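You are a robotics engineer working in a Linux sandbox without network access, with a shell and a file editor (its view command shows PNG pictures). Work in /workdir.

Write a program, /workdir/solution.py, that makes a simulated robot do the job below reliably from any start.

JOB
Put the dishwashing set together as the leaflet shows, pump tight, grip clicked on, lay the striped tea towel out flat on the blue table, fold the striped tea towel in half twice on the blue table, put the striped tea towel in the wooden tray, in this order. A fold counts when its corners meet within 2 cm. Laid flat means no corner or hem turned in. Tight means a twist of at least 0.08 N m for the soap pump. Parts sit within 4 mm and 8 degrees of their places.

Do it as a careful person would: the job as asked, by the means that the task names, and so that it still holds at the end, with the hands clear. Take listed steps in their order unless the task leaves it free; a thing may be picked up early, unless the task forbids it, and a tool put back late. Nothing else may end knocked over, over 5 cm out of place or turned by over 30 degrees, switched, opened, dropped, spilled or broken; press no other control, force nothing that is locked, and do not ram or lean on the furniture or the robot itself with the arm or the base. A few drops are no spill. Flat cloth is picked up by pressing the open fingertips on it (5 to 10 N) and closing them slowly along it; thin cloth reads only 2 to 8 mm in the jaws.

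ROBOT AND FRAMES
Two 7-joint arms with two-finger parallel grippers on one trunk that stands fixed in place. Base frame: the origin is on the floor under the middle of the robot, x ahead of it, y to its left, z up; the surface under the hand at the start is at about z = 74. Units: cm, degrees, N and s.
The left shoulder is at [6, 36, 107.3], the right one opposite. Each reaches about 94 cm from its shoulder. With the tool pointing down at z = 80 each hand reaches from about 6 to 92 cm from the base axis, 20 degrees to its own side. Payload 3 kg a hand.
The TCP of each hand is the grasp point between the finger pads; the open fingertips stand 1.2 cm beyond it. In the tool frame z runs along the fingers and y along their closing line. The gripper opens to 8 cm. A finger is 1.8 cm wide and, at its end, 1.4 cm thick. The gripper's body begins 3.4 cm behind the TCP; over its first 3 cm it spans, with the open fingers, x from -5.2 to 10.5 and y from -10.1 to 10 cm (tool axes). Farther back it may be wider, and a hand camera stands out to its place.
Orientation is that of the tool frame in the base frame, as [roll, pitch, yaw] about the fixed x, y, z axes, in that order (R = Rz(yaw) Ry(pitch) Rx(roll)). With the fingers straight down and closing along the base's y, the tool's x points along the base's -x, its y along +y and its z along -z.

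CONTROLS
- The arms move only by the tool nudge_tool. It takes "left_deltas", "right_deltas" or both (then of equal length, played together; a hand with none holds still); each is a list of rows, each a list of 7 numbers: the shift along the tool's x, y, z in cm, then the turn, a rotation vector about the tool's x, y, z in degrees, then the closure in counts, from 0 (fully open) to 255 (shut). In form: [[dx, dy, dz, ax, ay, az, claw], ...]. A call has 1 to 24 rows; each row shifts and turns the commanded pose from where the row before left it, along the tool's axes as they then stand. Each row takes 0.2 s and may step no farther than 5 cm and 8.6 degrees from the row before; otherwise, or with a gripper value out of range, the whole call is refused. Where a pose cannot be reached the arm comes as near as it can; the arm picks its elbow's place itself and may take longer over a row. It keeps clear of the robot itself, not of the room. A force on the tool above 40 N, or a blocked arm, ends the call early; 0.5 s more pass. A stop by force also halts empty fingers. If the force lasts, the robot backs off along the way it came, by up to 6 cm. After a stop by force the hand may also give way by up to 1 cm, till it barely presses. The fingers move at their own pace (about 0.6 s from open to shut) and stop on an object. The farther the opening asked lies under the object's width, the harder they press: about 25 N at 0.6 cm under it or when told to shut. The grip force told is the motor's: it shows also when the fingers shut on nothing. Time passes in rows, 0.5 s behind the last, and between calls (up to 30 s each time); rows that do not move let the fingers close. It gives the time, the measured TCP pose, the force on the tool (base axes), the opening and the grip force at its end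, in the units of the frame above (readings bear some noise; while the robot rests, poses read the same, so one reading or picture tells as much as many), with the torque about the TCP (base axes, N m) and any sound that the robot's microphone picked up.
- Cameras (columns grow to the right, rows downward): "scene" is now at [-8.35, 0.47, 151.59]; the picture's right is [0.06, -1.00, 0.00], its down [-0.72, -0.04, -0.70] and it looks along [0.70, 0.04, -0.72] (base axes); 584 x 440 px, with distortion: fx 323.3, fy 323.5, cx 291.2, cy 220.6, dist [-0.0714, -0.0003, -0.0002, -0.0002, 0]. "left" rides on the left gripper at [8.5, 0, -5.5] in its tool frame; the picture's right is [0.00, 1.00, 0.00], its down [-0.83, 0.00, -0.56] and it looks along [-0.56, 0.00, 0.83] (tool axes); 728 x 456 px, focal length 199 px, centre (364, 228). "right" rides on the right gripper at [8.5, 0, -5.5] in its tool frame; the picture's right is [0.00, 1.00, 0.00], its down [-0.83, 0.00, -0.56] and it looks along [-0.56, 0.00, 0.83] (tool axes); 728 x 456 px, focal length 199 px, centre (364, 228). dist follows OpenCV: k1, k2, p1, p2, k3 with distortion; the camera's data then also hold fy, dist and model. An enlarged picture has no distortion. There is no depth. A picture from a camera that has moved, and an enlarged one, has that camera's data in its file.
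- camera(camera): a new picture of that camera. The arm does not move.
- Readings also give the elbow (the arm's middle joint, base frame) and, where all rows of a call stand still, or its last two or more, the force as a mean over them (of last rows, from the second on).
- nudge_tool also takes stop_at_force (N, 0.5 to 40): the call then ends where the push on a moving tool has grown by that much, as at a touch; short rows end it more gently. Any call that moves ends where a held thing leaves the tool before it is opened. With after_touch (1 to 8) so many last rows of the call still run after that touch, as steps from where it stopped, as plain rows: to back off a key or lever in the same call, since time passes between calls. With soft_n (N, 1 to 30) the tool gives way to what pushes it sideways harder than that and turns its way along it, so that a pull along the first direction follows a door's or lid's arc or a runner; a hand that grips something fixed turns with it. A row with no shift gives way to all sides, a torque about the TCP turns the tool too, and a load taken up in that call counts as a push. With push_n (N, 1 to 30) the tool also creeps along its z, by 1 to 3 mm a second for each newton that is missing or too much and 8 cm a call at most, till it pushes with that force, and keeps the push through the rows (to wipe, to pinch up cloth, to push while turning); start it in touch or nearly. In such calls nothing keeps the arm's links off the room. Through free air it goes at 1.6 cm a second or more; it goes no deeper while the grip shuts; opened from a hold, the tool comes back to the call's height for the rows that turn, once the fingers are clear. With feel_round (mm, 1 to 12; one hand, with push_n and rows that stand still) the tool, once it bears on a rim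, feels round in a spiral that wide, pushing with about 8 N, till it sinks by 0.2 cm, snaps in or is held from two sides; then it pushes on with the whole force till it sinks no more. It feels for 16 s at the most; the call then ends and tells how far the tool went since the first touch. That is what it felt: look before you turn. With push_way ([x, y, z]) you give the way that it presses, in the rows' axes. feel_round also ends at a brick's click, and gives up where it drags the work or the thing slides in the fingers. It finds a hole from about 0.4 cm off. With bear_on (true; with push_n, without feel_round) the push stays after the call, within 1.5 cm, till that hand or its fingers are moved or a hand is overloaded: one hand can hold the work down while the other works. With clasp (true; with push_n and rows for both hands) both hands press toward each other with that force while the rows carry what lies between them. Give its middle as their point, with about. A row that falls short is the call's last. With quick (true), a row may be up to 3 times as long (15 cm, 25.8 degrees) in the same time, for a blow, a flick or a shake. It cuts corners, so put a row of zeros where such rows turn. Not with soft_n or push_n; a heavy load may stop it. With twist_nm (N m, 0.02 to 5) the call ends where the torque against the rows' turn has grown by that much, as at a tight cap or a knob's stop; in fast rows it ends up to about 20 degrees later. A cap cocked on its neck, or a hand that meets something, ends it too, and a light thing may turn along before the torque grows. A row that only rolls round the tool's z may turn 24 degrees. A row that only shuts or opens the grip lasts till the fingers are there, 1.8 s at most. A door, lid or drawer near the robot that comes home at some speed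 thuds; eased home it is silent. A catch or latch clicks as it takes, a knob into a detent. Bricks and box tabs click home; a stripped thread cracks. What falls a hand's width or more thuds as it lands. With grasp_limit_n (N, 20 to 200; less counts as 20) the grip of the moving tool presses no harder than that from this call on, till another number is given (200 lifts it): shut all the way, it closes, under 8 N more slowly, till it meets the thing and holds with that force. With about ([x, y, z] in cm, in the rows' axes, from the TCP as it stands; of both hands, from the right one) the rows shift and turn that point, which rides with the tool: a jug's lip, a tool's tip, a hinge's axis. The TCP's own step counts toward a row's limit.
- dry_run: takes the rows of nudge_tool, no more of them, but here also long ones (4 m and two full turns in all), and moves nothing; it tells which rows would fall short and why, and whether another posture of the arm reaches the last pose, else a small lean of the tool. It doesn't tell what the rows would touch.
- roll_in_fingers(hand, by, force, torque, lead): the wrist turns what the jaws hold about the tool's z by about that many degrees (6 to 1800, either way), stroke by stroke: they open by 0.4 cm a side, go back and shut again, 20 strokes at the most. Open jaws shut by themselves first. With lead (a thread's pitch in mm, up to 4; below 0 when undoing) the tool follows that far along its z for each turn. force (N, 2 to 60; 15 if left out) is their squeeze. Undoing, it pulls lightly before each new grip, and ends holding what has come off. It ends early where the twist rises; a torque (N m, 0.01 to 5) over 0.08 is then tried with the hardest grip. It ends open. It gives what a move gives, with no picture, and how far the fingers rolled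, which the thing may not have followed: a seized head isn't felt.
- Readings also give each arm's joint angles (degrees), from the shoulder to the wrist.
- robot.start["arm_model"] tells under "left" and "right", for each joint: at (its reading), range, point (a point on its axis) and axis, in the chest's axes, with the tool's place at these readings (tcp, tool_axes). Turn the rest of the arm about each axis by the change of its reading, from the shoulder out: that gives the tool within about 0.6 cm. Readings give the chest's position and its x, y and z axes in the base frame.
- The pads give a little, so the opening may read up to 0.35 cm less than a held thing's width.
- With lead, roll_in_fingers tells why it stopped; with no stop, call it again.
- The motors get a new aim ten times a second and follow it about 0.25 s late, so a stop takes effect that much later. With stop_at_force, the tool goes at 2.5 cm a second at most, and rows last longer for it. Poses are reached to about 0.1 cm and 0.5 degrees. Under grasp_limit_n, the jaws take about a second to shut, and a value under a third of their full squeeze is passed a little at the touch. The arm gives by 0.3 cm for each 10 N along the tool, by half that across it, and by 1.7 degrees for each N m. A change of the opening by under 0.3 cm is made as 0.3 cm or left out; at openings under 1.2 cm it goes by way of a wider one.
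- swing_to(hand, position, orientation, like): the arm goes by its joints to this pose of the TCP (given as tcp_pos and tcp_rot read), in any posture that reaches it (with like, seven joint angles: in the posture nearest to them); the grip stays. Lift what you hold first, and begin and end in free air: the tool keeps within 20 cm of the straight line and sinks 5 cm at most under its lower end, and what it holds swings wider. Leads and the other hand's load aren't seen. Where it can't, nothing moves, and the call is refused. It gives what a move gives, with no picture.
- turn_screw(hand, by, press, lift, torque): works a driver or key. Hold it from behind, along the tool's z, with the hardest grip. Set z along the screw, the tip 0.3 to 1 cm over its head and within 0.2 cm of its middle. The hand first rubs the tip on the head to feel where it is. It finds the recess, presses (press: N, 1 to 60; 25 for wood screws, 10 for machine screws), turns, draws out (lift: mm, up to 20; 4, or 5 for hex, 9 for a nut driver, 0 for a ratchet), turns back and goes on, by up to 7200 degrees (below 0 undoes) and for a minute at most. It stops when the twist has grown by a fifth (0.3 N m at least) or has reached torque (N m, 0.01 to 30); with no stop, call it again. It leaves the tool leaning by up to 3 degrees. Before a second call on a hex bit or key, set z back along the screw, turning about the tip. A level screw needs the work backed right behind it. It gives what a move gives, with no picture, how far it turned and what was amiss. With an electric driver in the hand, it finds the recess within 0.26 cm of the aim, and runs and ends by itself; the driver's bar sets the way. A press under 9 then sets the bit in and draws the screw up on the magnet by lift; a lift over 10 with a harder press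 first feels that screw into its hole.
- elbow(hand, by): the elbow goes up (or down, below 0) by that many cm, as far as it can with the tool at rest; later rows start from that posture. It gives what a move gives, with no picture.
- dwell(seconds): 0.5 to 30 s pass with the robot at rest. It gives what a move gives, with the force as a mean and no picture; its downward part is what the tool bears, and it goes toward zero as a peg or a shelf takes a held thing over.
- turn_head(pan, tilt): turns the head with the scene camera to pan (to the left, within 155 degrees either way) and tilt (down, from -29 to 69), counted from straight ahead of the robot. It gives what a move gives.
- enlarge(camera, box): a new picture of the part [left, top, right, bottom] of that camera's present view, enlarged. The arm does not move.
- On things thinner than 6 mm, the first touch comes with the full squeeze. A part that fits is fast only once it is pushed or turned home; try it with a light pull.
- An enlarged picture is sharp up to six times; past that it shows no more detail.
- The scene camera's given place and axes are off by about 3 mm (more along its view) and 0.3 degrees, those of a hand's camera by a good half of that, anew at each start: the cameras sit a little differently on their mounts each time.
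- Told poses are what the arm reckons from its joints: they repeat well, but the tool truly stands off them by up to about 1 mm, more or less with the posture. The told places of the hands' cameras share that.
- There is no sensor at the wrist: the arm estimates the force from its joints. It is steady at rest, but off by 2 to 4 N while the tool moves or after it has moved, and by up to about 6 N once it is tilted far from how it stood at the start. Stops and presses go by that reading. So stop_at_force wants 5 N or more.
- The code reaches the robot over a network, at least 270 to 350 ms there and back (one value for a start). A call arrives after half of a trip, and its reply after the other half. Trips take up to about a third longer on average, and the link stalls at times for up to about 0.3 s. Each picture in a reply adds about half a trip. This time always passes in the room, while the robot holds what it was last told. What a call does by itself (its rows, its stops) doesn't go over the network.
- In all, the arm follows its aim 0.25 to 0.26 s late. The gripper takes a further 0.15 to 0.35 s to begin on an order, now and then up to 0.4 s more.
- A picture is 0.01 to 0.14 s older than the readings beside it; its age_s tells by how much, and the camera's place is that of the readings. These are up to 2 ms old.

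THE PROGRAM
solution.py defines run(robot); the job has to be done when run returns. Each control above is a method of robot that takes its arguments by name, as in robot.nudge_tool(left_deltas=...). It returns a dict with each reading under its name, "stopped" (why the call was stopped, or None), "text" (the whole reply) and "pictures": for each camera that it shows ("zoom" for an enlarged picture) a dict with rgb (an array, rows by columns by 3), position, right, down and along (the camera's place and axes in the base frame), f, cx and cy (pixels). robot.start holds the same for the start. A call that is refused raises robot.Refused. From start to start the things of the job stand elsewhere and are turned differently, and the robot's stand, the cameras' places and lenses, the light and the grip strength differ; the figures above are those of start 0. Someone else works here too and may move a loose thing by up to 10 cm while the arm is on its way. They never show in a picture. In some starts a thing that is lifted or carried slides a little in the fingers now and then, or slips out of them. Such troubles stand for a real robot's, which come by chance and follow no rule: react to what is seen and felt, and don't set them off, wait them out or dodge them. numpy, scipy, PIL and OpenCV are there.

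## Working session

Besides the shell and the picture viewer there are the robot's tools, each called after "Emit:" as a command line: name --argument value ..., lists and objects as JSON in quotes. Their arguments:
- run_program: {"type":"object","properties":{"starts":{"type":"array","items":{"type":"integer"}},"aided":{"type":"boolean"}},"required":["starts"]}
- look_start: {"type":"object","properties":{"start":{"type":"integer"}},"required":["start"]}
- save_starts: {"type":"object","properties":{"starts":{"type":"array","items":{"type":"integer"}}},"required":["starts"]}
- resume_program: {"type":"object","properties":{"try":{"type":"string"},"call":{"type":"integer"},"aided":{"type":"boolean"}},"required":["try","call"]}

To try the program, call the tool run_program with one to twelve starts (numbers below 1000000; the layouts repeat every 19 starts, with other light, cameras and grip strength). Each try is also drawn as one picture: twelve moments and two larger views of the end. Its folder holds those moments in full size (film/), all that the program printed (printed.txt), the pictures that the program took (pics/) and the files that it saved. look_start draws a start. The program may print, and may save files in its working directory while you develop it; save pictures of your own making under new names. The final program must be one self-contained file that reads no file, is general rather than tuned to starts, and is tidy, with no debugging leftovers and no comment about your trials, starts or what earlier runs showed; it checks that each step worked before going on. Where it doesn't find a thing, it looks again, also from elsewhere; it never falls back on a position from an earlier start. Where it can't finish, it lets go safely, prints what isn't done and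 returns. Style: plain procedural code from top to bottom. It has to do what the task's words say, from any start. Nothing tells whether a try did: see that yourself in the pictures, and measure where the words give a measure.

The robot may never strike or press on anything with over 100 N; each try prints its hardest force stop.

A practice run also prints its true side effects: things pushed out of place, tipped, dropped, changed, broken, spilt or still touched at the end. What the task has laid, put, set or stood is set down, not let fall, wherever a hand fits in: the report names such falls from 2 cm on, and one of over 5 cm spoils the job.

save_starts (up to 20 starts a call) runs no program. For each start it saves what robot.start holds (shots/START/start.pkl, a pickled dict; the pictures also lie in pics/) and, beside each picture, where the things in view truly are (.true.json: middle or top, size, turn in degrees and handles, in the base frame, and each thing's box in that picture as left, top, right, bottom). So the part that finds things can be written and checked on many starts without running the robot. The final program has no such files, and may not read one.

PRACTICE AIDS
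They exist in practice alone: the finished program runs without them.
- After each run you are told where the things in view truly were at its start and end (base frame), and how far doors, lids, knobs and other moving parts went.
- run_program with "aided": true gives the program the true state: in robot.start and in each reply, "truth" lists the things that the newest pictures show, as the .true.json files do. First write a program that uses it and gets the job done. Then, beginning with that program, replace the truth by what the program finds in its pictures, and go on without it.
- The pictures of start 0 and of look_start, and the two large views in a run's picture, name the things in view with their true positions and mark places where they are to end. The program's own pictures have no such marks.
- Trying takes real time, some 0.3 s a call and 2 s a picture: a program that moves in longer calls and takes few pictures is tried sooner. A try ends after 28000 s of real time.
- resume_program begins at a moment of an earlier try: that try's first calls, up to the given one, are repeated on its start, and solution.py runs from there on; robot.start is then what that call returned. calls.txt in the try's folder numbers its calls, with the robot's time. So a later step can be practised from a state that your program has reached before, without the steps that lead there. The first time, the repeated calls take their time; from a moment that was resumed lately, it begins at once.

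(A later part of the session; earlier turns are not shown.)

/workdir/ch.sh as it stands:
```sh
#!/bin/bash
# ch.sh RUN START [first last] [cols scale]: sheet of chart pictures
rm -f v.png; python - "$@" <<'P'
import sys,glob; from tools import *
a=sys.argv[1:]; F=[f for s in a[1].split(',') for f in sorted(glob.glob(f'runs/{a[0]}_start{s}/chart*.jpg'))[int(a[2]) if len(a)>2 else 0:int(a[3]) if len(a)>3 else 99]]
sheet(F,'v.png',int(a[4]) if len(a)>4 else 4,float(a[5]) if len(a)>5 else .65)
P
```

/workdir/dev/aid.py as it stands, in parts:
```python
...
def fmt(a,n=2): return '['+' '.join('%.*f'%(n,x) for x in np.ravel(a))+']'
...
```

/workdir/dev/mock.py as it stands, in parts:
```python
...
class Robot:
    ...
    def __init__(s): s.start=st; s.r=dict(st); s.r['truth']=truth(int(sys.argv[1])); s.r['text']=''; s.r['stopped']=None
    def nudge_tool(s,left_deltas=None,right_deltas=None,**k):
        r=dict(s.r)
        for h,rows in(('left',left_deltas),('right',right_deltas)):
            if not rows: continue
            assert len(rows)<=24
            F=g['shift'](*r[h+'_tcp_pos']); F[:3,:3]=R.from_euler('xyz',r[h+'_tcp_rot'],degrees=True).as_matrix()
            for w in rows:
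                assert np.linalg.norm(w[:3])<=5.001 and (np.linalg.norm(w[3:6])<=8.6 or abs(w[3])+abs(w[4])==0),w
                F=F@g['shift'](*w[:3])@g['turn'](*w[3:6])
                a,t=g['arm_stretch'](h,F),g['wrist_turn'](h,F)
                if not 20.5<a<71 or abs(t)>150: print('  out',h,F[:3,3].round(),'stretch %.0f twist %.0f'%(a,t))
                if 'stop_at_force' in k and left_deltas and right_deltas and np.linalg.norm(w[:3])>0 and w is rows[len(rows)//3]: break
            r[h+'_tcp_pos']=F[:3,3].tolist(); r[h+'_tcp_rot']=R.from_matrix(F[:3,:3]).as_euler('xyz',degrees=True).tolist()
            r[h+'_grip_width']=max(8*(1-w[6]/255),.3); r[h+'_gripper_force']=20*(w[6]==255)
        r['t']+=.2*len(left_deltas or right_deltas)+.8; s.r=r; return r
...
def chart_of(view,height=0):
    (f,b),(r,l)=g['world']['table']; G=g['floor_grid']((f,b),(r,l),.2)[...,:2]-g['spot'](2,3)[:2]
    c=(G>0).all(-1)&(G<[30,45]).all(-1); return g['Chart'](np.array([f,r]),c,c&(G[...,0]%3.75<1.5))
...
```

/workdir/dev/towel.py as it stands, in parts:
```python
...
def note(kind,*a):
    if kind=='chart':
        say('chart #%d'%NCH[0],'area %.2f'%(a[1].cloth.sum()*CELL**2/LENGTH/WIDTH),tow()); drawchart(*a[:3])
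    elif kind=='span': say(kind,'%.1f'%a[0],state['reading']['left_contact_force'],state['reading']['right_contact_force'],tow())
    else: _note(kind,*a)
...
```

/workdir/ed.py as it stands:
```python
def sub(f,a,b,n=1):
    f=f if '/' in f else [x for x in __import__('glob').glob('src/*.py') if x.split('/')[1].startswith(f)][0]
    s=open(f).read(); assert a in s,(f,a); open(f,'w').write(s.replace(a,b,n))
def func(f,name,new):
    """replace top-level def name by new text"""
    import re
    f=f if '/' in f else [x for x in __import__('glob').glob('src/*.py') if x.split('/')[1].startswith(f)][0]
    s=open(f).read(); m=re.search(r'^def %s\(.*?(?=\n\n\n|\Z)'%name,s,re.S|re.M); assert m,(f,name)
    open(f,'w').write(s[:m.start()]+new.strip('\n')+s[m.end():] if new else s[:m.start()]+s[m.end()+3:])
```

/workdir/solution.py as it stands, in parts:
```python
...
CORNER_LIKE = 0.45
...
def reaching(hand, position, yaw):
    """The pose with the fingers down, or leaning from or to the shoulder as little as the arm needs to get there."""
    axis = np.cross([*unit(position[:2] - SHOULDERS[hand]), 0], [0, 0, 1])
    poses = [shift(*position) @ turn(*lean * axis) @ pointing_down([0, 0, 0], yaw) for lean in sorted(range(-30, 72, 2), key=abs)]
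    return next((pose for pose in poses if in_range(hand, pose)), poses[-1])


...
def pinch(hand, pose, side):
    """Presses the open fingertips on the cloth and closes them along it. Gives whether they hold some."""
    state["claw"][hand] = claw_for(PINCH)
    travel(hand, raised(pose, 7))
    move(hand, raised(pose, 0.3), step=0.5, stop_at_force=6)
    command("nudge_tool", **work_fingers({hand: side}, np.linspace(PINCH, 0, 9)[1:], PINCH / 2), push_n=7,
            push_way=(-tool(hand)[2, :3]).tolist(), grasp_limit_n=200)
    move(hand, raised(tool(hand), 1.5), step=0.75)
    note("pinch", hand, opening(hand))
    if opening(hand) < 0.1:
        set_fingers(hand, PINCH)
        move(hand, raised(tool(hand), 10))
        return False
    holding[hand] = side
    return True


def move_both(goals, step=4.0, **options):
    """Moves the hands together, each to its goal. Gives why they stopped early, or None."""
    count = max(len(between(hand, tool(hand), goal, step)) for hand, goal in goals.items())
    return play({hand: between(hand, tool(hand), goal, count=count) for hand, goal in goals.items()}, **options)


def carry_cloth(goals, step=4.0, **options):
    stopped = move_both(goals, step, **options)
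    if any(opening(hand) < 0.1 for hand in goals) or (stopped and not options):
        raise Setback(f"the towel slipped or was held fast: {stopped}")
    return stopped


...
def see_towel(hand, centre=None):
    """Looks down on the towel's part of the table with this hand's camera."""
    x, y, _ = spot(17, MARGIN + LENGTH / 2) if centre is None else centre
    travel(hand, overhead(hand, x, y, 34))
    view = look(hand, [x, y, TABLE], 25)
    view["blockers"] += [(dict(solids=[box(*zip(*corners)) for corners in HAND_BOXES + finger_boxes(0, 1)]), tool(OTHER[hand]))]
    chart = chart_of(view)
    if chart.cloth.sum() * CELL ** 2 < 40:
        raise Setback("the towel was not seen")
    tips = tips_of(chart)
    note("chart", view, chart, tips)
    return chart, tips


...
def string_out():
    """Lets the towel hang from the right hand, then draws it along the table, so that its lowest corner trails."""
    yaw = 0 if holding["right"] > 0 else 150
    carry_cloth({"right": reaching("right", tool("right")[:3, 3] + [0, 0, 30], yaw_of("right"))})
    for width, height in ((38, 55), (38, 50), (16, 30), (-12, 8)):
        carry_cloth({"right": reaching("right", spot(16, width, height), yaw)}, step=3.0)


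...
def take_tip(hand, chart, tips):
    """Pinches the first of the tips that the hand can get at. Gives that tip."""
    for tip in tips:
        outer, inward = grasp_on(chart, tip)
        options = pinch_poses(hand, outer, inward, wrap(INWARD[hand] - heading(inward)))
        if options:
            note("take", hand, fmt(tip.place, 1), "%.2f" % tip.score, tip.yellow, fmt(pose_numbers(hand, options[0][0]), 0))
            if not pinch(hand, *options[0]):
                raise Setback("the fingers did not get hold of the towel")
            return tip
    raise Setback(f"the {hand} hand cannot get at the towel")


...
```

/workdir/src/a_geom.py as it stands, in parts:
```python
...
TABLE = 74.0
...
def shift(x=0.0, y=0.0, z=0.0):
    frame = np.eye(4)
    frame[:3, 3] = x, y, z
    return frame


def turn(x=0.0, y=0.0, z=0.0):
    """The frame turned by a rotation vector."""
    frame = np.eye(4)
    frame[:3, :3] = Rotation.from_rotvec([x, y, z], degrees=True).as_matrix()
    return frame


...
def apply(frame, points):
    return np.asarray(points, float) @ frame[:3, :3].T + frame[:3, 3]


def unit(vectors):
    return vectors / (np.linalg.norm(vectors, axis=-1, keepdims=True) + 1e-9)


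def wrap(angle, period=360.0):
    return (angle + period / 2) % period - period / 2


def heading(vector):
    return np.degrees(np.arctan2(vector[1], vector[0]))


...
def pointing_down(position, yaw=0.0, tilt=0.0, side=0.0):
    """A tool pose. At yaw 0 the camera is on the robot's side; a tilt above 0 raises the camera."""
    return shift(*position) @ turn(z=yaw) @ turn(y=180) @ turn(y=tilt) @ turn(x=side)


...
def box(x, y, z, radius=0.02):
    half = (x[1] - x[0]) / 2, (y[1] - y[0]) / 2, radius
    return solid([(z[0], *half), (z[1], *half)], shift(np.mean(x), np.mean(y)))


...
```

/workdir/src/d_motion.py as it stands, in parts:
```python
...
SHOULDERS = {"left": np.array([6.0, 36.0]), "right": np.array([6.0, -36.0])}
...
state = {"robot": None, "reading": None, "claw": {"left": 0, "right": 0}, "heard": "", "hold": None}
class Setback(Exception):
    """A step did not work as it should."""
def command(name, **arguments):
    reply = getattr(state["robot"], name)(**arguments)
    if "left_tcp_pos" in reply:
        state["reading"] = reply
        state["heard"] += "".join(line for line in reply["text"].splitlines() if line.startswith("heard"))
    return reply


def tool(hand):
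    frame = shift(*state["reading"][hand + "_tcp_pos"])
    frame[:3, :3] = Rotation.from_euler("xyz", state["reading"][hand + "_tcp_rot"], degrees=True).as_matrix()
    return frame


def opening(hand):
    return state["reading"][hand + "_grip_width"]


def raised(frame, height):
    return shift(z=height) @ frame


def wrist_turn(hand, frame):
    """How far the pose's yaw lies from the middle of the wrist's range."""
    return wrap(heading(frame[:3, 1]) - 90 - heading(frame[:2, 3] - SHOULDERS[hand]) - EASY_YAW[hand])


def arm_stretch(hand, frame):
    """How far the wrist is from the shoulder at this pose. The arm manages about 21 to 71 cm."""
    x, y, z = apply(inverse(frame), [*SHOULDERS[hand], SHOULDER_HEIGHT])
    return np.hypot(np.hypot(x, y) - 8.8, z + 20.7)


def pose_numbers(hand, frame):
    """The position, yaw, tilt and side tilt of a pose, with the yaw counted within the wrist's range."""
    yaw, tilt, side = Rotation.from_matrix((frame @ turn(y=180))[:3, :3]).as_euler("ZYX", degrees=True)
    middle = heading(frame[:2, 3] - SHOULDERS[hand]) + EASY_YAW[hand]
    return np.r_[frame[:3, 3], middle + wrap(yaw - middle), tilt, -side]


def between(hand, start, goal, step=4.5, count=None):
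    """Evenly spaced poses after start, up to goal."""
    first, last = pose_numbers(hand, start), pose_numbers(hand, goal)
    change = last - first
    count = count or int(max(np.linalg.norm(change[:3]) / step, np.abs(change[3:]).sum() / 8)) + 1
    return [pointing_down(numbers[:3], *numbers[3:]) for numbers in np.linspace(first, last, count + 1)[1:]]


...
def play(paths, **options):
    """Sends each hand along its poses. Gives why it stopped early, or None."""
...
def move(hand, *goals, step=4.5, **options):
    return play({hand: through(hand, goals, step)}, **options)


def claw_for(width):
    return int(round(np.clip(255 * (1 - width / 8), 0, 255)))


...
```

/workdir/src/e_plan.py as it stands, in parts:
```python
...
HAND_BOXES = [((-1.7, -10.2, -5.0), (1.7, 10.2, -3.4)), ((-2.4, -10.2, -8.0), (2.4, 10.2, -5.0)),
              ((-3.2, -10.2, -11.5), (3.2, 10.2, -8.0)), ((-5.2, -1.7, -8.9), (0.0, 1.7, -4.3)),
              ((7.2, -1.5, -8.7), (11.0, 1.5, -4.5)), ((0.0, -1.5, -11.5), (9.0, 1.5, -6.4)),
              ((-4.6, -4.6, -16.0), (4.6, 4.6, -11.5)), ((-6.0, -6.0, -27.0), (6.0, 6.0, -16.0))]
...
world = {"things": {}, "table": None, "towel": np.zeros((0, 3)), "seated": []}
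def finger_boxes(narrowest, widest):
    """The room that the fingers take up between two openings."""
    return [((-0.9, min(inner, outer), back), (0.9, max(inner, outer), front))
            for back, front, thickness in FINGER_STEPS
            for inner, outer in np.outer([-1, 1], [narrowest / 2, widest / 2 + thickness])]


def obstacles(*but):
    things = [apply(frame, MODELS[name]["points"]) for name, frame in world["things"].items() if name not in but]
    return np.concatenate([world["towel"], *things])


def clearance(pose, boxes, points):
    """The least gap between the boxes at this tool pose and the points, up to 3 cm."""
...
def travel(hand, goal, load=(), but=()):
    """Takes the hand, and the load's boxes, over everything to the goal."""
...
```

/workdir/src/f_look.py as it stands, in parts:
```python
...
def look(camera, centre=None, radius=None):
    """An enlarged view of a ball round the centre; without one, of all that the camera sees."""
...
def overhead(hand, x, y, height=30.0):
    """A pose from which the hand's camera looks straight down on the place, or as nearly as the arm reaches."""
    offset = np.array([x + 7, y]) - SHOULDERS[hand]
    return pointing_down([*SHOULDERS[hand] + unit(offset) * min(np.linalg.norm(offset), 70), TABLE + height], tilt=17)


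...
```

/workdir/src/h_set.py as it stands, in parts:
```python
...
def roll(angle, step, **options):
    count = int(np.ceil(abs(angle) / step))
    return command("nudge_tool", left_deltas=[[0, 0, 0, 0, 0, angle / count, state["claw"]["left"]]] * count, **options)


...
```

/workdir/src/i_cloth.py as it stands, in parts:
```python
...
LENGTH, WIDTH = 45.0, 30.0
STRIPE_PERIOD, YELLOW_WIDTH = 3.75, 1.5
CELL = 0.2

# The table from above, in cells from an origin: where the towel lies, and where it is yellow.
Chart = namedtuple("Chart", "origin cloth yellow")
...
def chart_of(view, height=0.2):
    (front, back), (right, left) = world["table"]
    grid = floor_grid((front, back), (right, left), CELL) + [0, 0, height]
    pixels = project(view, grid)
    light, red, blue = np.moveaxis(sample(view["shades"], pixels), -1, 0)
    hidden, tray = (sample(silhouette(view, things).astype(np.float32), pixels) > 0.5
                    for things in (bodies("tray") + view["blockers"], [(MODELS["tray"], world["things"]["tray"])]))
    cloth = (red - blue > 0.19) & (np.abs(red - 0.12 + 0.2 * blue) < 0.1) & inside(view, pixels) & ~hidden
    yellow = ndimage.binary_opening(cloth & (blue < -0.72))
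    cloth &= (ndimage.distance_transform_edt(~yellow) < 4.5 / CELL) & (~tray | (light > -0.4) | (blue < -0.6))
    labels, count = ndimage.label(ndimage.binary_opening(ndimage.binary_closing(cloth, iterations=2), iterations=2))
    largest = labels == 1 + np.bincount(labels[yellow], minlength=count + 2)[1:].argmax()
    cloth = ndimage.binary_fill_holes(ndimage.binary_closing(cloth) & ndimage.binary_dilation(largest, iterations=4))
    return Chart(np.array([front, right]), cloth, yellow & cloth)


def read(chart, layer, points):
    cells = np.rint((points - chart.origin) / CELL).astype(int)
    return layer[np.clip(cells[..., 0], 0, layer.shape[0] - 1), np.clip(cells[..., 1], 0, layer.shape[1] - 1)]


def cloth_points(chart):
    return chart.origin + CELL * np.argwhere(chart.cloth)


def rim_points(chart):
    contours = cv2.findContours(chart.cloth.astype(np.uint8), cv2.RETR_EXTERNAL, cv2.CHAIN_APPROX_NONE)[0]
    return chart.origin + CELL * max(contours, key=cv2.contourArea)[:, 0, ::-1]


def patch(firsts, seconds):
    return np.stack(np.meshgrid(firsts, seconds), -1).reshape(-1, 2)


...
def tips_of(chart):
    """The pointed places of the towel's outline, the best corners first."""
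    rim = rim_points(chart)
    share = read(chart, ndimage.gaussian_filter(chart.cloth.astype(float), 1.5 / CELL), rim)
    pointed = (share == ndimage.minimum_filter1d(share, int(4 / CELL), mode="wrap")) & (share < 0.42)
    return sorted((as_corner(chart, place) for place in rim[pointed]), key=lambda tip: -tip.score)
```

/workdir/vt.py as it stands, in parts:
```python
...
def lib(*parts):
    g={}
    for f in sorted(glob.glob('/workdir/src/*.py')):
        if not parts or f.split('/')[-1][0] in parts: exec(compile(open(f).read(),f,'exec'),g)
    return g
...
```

View /workdir/v.png

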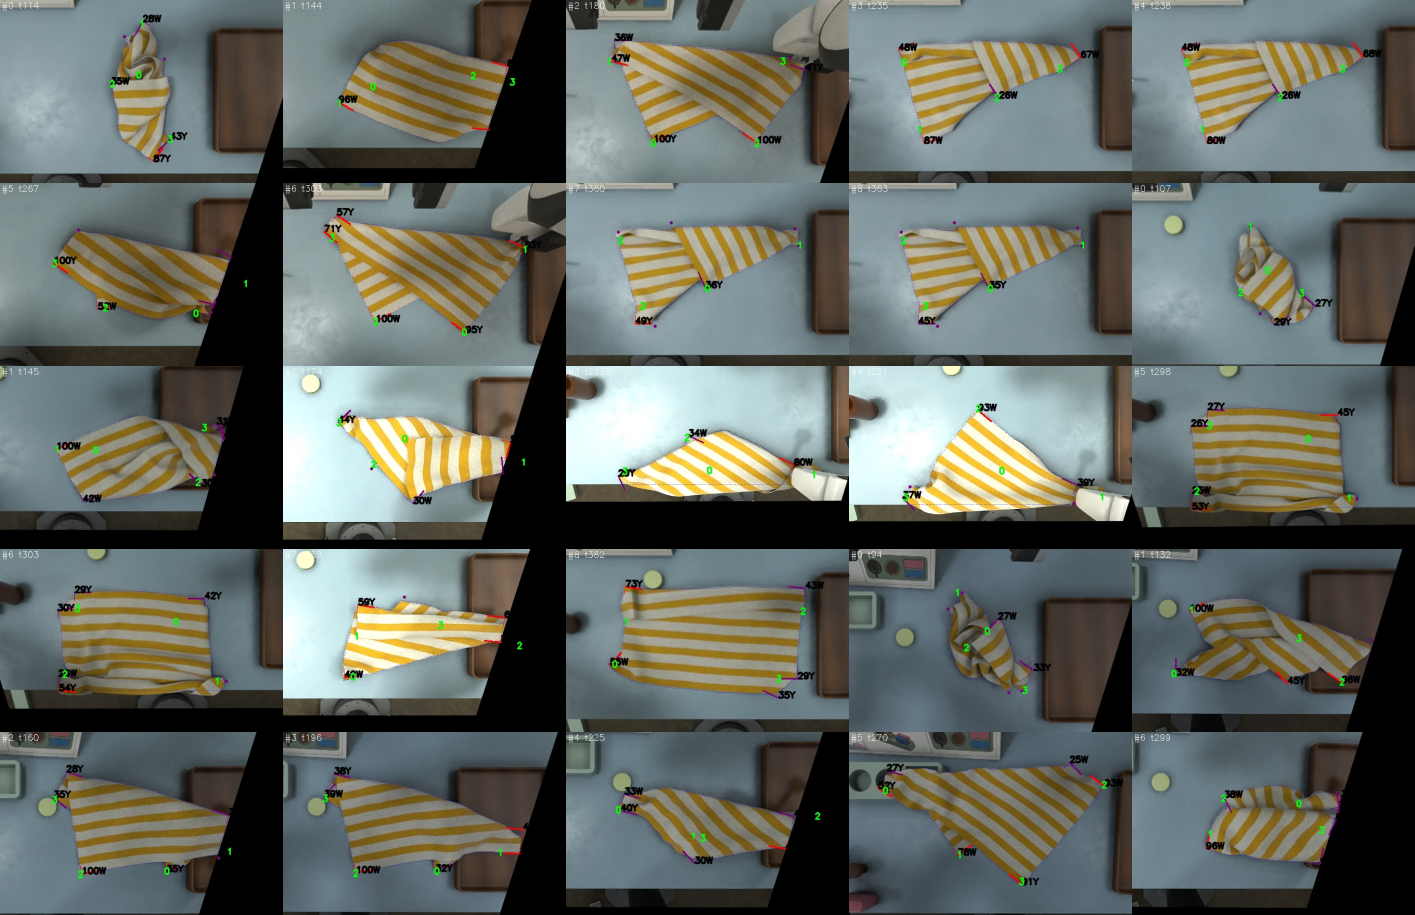

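```bash
cd /workdir
cat >> src/i_cloth.py <<'E'


def edge_run(chart, tip):
    """How far from the corner its long edge lies on top: so far its outermost stripe goes on unbroken."""
    steps = np.arange(1.5, LENGTH, 0.5)
    slope, bend = patch(np.arange(-0.25, 0.26, 0.02), np.arange(-0.012, 0.0121, 0.001)).T[..., None]
    points = tip.place + steps[:, None] * tip.long + (0.9 + slope * steps + bend * steps ** 2)[..., None] * tip.short
    same = read(chart, chart.yellow if tip.yellow else chart.cloth & ~chart.yellow, points)
    return 1.5 + 0.5 * np.cumprod(same[:, 1:] | same[:, :-1], axis=1).sum(1).max()


def leads_to(chart, tip, place):
    """Whether the tip is a corner whose long edge lies on top and runs to the place."""
    offset = place - tip.place
    return (tip.score > CORNER_LIKE and LENGTH - 11 < np.linalg.norm(offset) < LENGTH + 2 and unit(offset) @ tip.long > 0.85
            and edge_run(chart, tip) > LENGTH / 2)


def oblong(chart):
    """The corners of the smallest rectangle round the towel, in turn, the first two on a side along the stripes."""
    corners = cv2.boxPoints(cv2.minAreaRect(rim_points(chart).astype(np.float32))).astype(float)
    points = cloth_points(chart)
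    changes = [(read(chart, chart.yellow, points) != read(chart, chart.yellow, points + unit(corners[k + 1] - corners[k]))).mean()
               for k in (0, 1)]
    return np.roll(corners, -np.argmin(changes), axis=0)


def sides_of(corners):
    """The rectangle's size along and across the stripes."""
    return np.linalg.norm(np.diff(corners[:3], axis=0), axis=1)


def flat_corners(chart, tips):
    """The towel's own corners, in the order of oblong, if it lies flat with no corner or hem turned in; else None."""
    clear = [tip for tip in tips if tip.score > 0.8]
    if len(clear) < 4:
        return None
    corners = np.array([min(clear, key=lambda tip: np.linalg.norm(tip.place - corner)).place for corner in oblong(chart)])
    lacking = [LENGTH, WIDTH] * 2 - np.linalg.norm(corners - np.roll(corners, -1, 0), axis=1)
    note("flat", fmt(lacking, 1))
    return corners if np.abs(lacking).max() < 1.6 and chart.cloth.sum() * CELL ** 2 > 0.95 * LENGTH * WIDTH else None
E
python - <<'E'
from ed import *
sub('i_','CELL = 0.2\n','CELL = 0.2\nCORNER_LIKE = 0.5\n')
sub('i_','lacking = [LENGTH, WIDTH] * 2 - np','lacking = np.tile([LENGTH, WIDTH], 2) - np')
E
cat > src/j_spread.py <<'E'
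# ---------------------------------------------------------------- handling cloth

PINCH = 4.0
INSET = 1.2
HEM = INSET + 0.7 + PINCH
TOUCHING = TABLE + 1.3
OTHER = {"left": "right", "right": "left"}
INWARD = {"left": -90.0, "right": 90.0}

# A pinch: the tool's pose as the fingertips touch, and how far the hand slides along its y while they close.
# At an edge it slides so that the inner finger stands still and the outer one draws the hem in.
Pinch = namedtuple("Pinch", "pose slide")
holding = {}


def spot(depth, width, height=0.0):
    """The place so far behind the table's front edge, to the left of the tray's rim, and over the fingertips' touch."""
    return np.array([world["table"][0][0] + depth, world["things"]["tray"][1, 3] + 11 + width, TOUCHING + height])


def in_range(hand, pose):
    return 23 < arm_stretch(hand, pose) < 68


def reaching(hand, position, yaw):
    """The pose with the fingers down, or leaning from or to the shoulder as little as the arm needs to get there."""
    upright = pointing_down(position, yaw)
    twist = wrist_turn(hand, upright)
    rotation = pointing_down([0, 0, 0], yaw + np.clip(twist, -135, 135) - twist)
    axis = np.cross([*unit(position[:2] - SHOULDERS[hand]), 0], [0, 0, 1])
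    poses = [shift(*position) @ turn(*lean * axis) @ rotation for lean in sorted(range(-30, 72, 2), key=abs)]
    return next((pose for pose in poses if in_range(hand, pose)), poses[-1])


def hand_points(pose):
    shares = np.indices((5, 9, 4)).reshape(3, -1).T / [4, 8, 3]
    return apply(pose, np.concatenate([low + shares * np.subtract(high, low) for low, high in HAND_BOXES]))


def plan_pinch(hand, centre, closing, camera_side, slide=0.0, other=None):
    """A pinch about the centre with the fingers closing, and the hand sliding, that way; or None.

    The camera goes to its side if the wrist allows. The hand tilts as far as it has to for reach and for room.
    """
    points = obstacles() if other is None else np.r_[obstacles(), hand_points(other)]
    sides = sorted((1, -1), key=lambda side: side * (closing[1] * camera_side[0] - closing[0] * camera_side[1]))
    for side in sides:
        for tilt in sorted(range(-18, 40, 3), key=abs):
            pose = pointing_down([*centre, TOUCHING], heading(side * closing) - 90, tilt)
            pose[:2, 3] -= 1.2 * pose[:2, 2]
            stops = pose, raised(pose, 5), pose @ shift(y=side * slide)
            if (abs(wrist_turn(hand, pose)) < 142 and all(in_range(hand, stop) for stop in stops)
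                    and min(clearance(stop, HAND_BOXES, points) for stop in stops) > 1
                    and clearance(pose, finger_boxes(0, PINCH), points) > 0.2):
                return Pinch(pose, side * slide)
    return None


def pinch_at_tip(hand, chart, tip, other=None):
    """The pinch that takes the towel by this tip, with both fingertips on cloth; or None."""
    if tip.score > CORNER_LIKE:
        outer, inward, away = tip.place + INSET * (tip.long + tip.short), tip.short, -tip.long
    else:
        deep = chart.origin + CELL * np.argwhere(ndimage.binary_erosion(chart.cloth, iterations=int(1.8 / CELL)))
        distances = np.linalg.norm(deep - tip.place, axis=1)
        outer = deep[distances.argmin()]
        inward, away = unit(deep[distances < distances.min() + 7].mean(0) - outer), SHOULDERS[hand] - outer
    return plan_pinch(hand, outer + (PINCH / 2 + 0.7) * inward, inward, away, PINCH / 2, other)


def move_both(goals, step=4.0, **options):
    """Moves the hands together, each to its goal. Gives why they stopped early, or None."""
    count = max(len(between(hand, tool(hand), goal, step)) for hand, goal in goals.items())
    return play({hand: between(hand, tool(hand), goal, count=count) for hand, goal in goals.items()}, **options)


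def work_fingers(slides, widths, force):
    """Presses on the cloth while the fingers go through the widths and each hand slides along its y."""
    rows = {}
    for hand, slide in slides.items():
        rows[hand + "_deltas"] = ([[0, 0, 0, 0, 0, 0, state["claw"][hand]]] * 3
                                  + [[0, slide / len(widths), 0, 0, 0, 0, claw_for(width)] for width in widths])
        state["claw"][hand] = claw_for(widths[-1])
    command("nudge_tool", **rows, push_n=force, grasp_limit_n=200)


def take_hold(pinches):
    """Presses the open fingertips on the cloth and closes them along it."""
    for hand, pinch in pinches.items():
        state["claw"][hand] = claw_for(PINCH)
        note("take", hand, fmt(pose_numbers(hand, pinch.pose), 1), pinch.slide)
    for hand, pinch in pinches.items():
        travel(hand, raised(pinch.pose, 8))
    move_both({hand: raised(pinch.pose, 2) for hand, pinch in pinches.items()}, step=2.0)
    move_both({hand: raised(pinch.pose, 0.3) for hand, pinch in pinches.items()}, step=0.5, stop_at_force=6)
    work_fingers({hand: pinch.slide for hand, pinch in pinches.items()}, np.linspace(PINCH, 0, 8)[1:], 7)
    holding.update(pinches)
    note("pinch", *[opening(hand) for hand in pinches])
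    carry_cloth({hand: raised(tool(hand), 3) for hand in pinches}, step=1.5)


def carry_cloth(goals, step=4.0, **options):
    stopped = move_both(goals, step, **options)
    if any(opening(hand) < 0.1 for hand in goals) or (stopped and not options):
        raise Setback(f"the towel slipped or was held fast: {stopped}")


def yaw_of(hand):
    return pose_numbers(hand, tool(hand))[3]


def lifted(hand, height):
    return reaching(hand, tool(hand)[:3, 3] + [0, 0, height], yaw_of(hand))


def release(*hands, smooth=False):
    """Opens the fingers, if asked while pressing so that the hem is drawn flat again, and lifts the hands."""
    slides = {hand: -holding.pop(hand).slide for hand in hands}
    if smooth:
        work_fingers(slides, np.linspace(0, PINCH, 8)[1:], 5)
    else:
        state["claw"].update({hand: claw_for(PINCH + 1) for hand in hands})
        play({hand: [tool(hand)] * 3 for hand in hands})
    move_both({hand: raised(tool(hand), 4) for hand in hands}, step=2.0)
    move_both({hand: lifted(hand, 10) for hand in hands})


def stand_back(hand):
    x, y, _ = spot(8, 70 if hand == "left" else -18)
    move(hand, lifted(hand, max(100 - tool(hand)[2, 3], 0)), reaching(hand, np.array([x, y, 108]), 0))


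def see_towel(hand="left", centre=None, height=0.2):
    """Looks down on the towel's part of the table."""
    if OTHER[hand] not in holding:
        stand_back(OTHER[hand])
    x, y, _ = spot(NEAR + WIDTH / 2, LEFT - LENGTH / 2) if centre is None else centre
    travel(hand, overhead(hand, x, y, 34))
    view = look(hand, [x, y, TABLE], 25)
    view["blockers"] += [(dict(solids=[box(*zip(*corners)) for corners in HAND_BOXES + finger_boxes(0, 1)]), tool(OTHER[hand]))]
    chart = chart_of(view, height)
    if chart.cloth.sum() * CELL ** 2 < 40:
        raise Setback("the towel was not seen")
    tips = tips_of(chart)
    note("chart", view, chart, tips)
    return chart, tips


# ---------------------------------------------------------------- laying the towel out

# The flat towel's near edge and its left edge, as depth and width.
NEAR, LEFT = 2.0, LENGTH + 2.5


def string_out():
    """Lets the towel hang from the right hand, then draws it along the table, so that its lowest corner trails."""
    carry_cloth({"right": lifted("right", 28)})
    for width, height in ((38, 54), (38, 50), (16, 30), (-12, 8)):
        carry_cloth({"right": reaching("right", spot(16, width, height), 60)}, step=3.0)


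def side_by_side(depth, height, span):
    """The poses in which the hands hold the towel up along the table, the left one over its left edge."""
    poses = {}
    for hand, width in (("left", LEFT - INSET), ("right", LEFT - INSET - span)):
        yaw = INWARD[hand] if holding[hand].camera_out else -INWARD[hand]
        poses[hand] = reaching(hand, spot(depth, width, max(height, 3) if width < 2 else height), yaw)
    return poses


def stretch():
    """Lifts the towel by both pinches and draws it taut. Gives the span between the hands."""
    span = max(np.linalg.norm(tool("left")[:2, 3] - tool("right")[:2, 3]) - 3, 24)
    carry_cloth({hand: lifted(hand, 8) for hand in holding})
    carry_cloth(side_by_side(16, 38, span))
    carry_cloth(side_by_side(16, 38, np.hypot(LENGTH, WIDTH)), stop_at_force=6)
    span = np.linalg.norm(tool("left")[:3, 3] - tool("right")[:3, 3]) - 0.5
    note("span", span)
    return span


def lay_down(span, way):
    """Lays the hanging towel down by drawing it toward the robot (way -1) or away from it (way 1)."""
    hanging = WIDTH - HEM
    end = NEAR + WIDTH / 2 + way * (WIDTH / 2 - HEM)
    carry_cloth(side_by_side(16, 38, span))
    carry_cloth(side_by_side(end - way * (hanging + 4), hanging + 3, span))
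    carry_cloth(side_by_side(end - way * 3, 3, span), step=2.5)
    carry_cloth(side_by_side(end, 0.5, span), step=1.5)


def laying_way(tip, hand):
    """The way to lay the towel down in so that this corner comes to lie as it lay."""
    return np.sign(np.linalg.det([tip.long, tip.short]) * INWARD[hand])


def take_first(hand, chart, tips):
    """Pinches the first of the tips that the hand can get at. Gives that tip."""
    other = tool(OTHER[hand]) if OTHER[hand] in holding else None
    for tip in tips:
        pinch = pinch_at_tip(hand, chart, tip, other)
        if pinch:
            note("tip", fmt(tip.place, 1), "%.2f" % tip.score)
            if other is None:
                stand_back(OTHER[hand])
            take_hold({hand: pinch})
            return tip
    raise Setback(f"the {hand} hand cannot get at the towel")


def lay_by_edge(chart, tips, way):
    """If a long edge lies open from corner to corner, lays the towel anew by it, if possible that way. Gives the way taken."""
    edges = [(left, right) for left in tips for right in tips if left.place[1] > right.place[1] + 20 and left.yellow == right.yellow
             and leads_to(chart, left, right.place) and leads_to(chart, right, left.place)]
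    for left, right in sorted(edges, key=lambda edge: -edge[0].score - edge[1].score - 0.5 * way * laying_way(edge[0], "left")):
        pinches = {"right": pinch_at_tip("right", chart, right), "left": pinch_at_tip("left", chart, left)}
        if all(pinches.values()):
            take_hold(dict(reversed(pinches.items())))
            lay_down(stretch(), laying_way(left, "left"))
            release("left", "right", smooth=True)
            return laying_way(left, "left")
    return 0


def open_out(chart, tips):
    """Takes a corner, finds the other end of its long edge, and lays the towel down by both. Gives the way of that."""
    first = take_first("right", chart, sorted(tips, key=lambda tip: -tip.score - 0.004 * tip.place[1]))
    single = first.score > 0.7 and opening("right") < 0.36
    string_out()
    way = laying_way(first, "right")
    for attempt in range(3 if single else 0):
        chart, tips = see_towel("left", spot(17, 33))
        held = tool("right")[:2, 3]
        ends = sorted((tip for tip in tips if np.linalg.norm(tip.place - held) > 24),
                      key=lambda tip: -np.linalg.norm(tip.place - held) - 8 * tip.score - 50 * leads_to(chart, tip, held))
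        take_first("left", chart, ends)
        span = stretch()
        if span < LENGTH:
            lay_down(span, way)
            release("left", "right", smooth=span > LENGTH - 4)
            return way
        lay_down(span, -way * (-1) ** attempt)
        release("left")
    release("right")
    return 0


def lay_flat():
    """Works on the towel till it is seen to lie flat. Gives its corners."""
    way = 0
    for _ in range(ROUNDS):
        try:
            chart, tips = see_towel()
            corners = flat_corners(chart, tips)
            if corners is not None:
                return corners
            way = lay_by_edge(chart, tips, -way) or open_out(chart, tips)
        except Setback as setback:
            note("SETBACK", setback)
            if holding:
                release(*holding)
    raise Setback("the towel could not be laid flat")
E
cat > src/k_fold.py <<'E'
# ---------------------------------------------------------------- folding the towel and putting it away

def crease_pinches(ends, closing):
    """The two hands' pinches at the ends of a fold line, cameras outward, given to the hands so that they tilt least."""
    options = []
    for left, right in (ends, ends[::-1]):
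        pinches = {"left": plan_pinch("left", left, closing, left - right)}
        pinches["right"] = pinches["left"] and plan_pinch("right", right, closing, right - left, other=pinches["left"].pose)
        if all(pinches.values()):
            options.append((sum(arm_stretch(hand, pinch.pose) ** 2 for hand, pinch in pinches.items()), pinches))
    if not options:
        raise Setback("the hands cannot get at the towel's middle")
    return min(options, key=lambda option: option[0])[1]


def fold(corners, insets, middle, way):
    """Folds the towel in half across the side between the first two corners.

    It is lifted by both ends of the fold line, so that its halves hang back to back, and laid down by drawing it
    along the way, to lie about the middle.
    """
    half = np.linalg.norm(corners[1] - corners[0]) / 2 - PINCH / 2
    ends = np.array([corners[0] + corners[1], corners[2] + corners[3]]) / 2
    ends += np.outer([insets[0], -insets[1]], unit(ends[1] - ends[0]))
    pinches = crease_pinches(ends, unit(corners[1] - corners[0] + corners[2] - corners[3]))
    take_hold(pinches)
    skew = wrap(heading(way) - heading(ends[1] - ends[0]) - 90, 180)
    offsets = {hand: turn(z=skew) @ shift(*-ends.mean(0)) @ pinch.pose for hand, pinch in pinches.items()}

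    def both(place, height):
        poses = {hand: shift(*place, height) @ offset for hand, offset in offsets.items()}
        return {hand: pose if in_range(hand, pose) else reaching(hand, pose[:3, 3], heading(pose[:2, 1]) - 90) for hand, pose in poses.items()}

    end = middle + way * (half - PINCH / 2) / 2
    carry_cloth(both(ends.mean(0), half + 3), step=2.5)
    carry_cloth(both(end - way * (half + 6), half + 2), step=2.5)
    carry_cloth(both(end - way * 4, 2.5), step=2.0)
    carry_cloth(both(end, 0.8), step=1.5)
    release("left", "right")


def folded_to(length, width, hand="left", centre=None, height=0.5):
    """The corners of the towel, if it lies folded to this size with its layers even."""
    chart, _ = see_towel(hand, centre, height)
    corners = oblong(chart)
    excess = sides_of(corners) - [length, width]
    fill = chart.cloth.sum() * CELL ** 2 / sides_of(corners).prod()
    note("folded", fmt(excess, 1), "%.2f" % fill)
    if np.abs(excess).max() > 2.5 or fill < 0.85:
        raise Setback("the towel's corners do not meet")
    return corners


def fold_twice(corners):
    """Folds the flat towel across its length, then across its width. Gives its corners then."""
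    middle = spot(NEAR + WIDTH / 2, 0)[:2]
    middle[1] = np.clip(0, middle[1] + 22, middle[1] + 28)
    fold(corners, (INSET, INSET), middle, np.array([0, -1]))
    corners = folded_to(LENGTH / 2, WIDTH)
    fold(np.roll(corners, 1, 0), (2.0, 2.0), middle - [3, 0], np.array([-1, 0]))
    return folded_to(LENGTH / 2, WIDTH / 2, height=1.0)


def put_in_tray(corners):
    """Takes the folded towel by its closed end, which is the right one, and draws it down into the tray."""
    end, other = sorted([(corners[1] + corners[2]) / 2, (corners[3] + corners[0]) / 2], key=lambda point: point[1])
    inward = unit(other - end)
    pinch = plan_pinch("right", end + (HEM + 0.5 - PINCH / 2) * inward, inward, np.array([-1, 0]), PINCH / 2)
    if pinch is None:
        raise Setback("the right hand cannot get at the folded towel")
    stand_back("left")
    take_hold({"right": pinch})
    hanging = LENGTH / 2 - HEM - 0.5
    tray = world["things"]["tray"]
    way = -np.sign(pinch.slide) * np.sign(tray[0, 0]) * tray[:3, 0] * -1
    yaw = heading(-np.sign(pinch.slide) * way) - 90
    end = tray[:3, 3] + way * (LENGTH / 4 - HEM - 0.5) + [0, 0, TOUCHING - TABLE + 0.5]
    carry_cloth({"right": lifted("right", hanging + 3)}, step=2.0)
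    for back, height, step in ((hanging + 2, hanging + 6, 2.5), (hanging + 2, hanging + 2, 2.0), (2.5, 2.5, 2.0), (0, 0.8, 1.5)):
        carry_cloth({"right": reaching("right", end - back * way + [0, 0, height], yaw)}, step=step)
    release("right", smooth=True)
    return folded_to(LENGTH / 2, WIDTH / 2, "right", tray[:3, 3], 1.5)
E
python - <<'E'
from ed import *
sub('j_','Pinch = namedtuple("Pinch", "pose slide")','Pinch = namedtuple("Pinch", "pose slide camera_out")')
sub('j_','return Pinch(pose, side * slide)','return Pinch(pose, side * slide, side == sides[0])')
sub('j_','NEAR, LEFT = 2.0, LENGTH + 2.5\n','NEAR, LEFT = 2.0, LENGTH + 2.5\nROUNDS = 5\n')
sub('k_',"way = -np.sign(pinch.slide) * np.sign(tray[0, 0]) * tray[:3, 0] * -1","way = np.sign(pinch.slide * tray[0, 0]) * tray[:3, 0]")
E
cat /tmp/t9.py; python - <<'E'
import numpy as np
from vt import *
g=lib('a')
for closing in ([0,1.],[1.,0]):
  for side in (1,-1):
    p=g['pointing_down']([0,0,0],g['heading'](side*np.array(closing))-90); cam=p[:2,0]
    print(closing,side,'cam',cam.round(),'key for this cam side',side*(closing[1]*cam[0]-closing[0]*cam[1]))
E
```

```text
import sys; sys.path.insert(0,'/workdir')
from vt import *
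g=lib(*'abcdefgh')
exec(open('/workdir/dev/aid.py').read().replace("open('log.txt','w')","open('/tmp/log.txt','w')"),g); globals().update(g)
g['within_reach']=lambda h,goals: np.linalg.norm(apply(goals[-1],[0,0,-20])-[6,36,107.3])<79
g['tool']=lambda h: pointing_down([40,40,100])
out=[]
g['note']=lambda k,*a: out.append((k,a))
class Done(Exception): pass
def appr(*a): raise Done
g['approach']=appr
for s in map(int,sys.argv[1:]):
    tt=tools.truth(s); W=world['things']; W.clear(); pads=[]
    for t in tt:
        if t['name'] in NAMES and 'pump' != NAMES[t['name']]: W[NAMES[t['name']]]=shift(*t['centre'][:2],74)@turn(z=t['yaw'])
        if t['name']=='scouring pad': pads.append(shift(*t['centre'][:2],74)@turn(z=t['yaw']))
        if t['name']=='leaflet': W['leaflet']=shift(*t['centre'][:2],74)@turn(z=t['yaw']+90)@shift(x=-9.65)
        if t['name']=='blue table': x,y=t['top'][:2]; world['table']=(x-30,x+30),(y-60,y+60)
        if t['name']=='striped tea towel':
            c=np.array(t['corners'])[:,:2]; m=c.mean(0)
            world['towel']=np.array([[*(m+(a+(b-a)*s-m)*k),74+h] for a,b in zip(c,np.roll(c,1,0)) for s in np.linspace(0,1,12) for k,h in ((1,1),(1,3),(.7,5),(.3,7))])
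        if t['name']=='soap pump':
            F=turn(z=t['yaw']+{14:29,15:-38,17:-14}.get(s,-44))@RESTS['pump'][s==14][0] if t['tilt'] else turn(z=t['yaw']+180)
            W['pump']=shift(*(np.array(t['centre'])+([-.4,1.78,-.27] if s==14 else [0,0,.08])-F[:3,:3]@[0,.9,-1]))@F
    W['pink pad'],W['blue pad']=pads
    line=f'{s}:'; t0=time.time()
    for n in SEATS:
        out.clear(); p=plan_seating(n,W[n])
        if p is None:
            try: make_room(n)
            except Done: line+=f' [{n} aside {out[-1][1]}]'
            except Setback: line+=f' [{n} STUCK]'
        else: line+=' %s %.1f'%(n.split()[-1][:4],out[-1][1][1])+(' t%.0f/%.0f s%.0f'%(pose_numbers('left',p[0])[4],pose_numbers('left',p[1])[4],pose_numbers('left',p[0])[5]) if abs(p[0][2,2])<.99 else '')
        W[n]=seat_of(n)@turn(z=180)
    print(line,round(time.time()-t0),flush=True)
[0, 1.0] 1 cam [-1.  0.] key for this cam side -1.0
[0, 1.0] -1 cam [1. 0.] key for this cam side -1.0
[1.0, 0] 1 cam [-0.  1.] key for this cam side -1.0
[1.0, 0] -1 cam [ 0. -1.] key for this cam side -1.0
```

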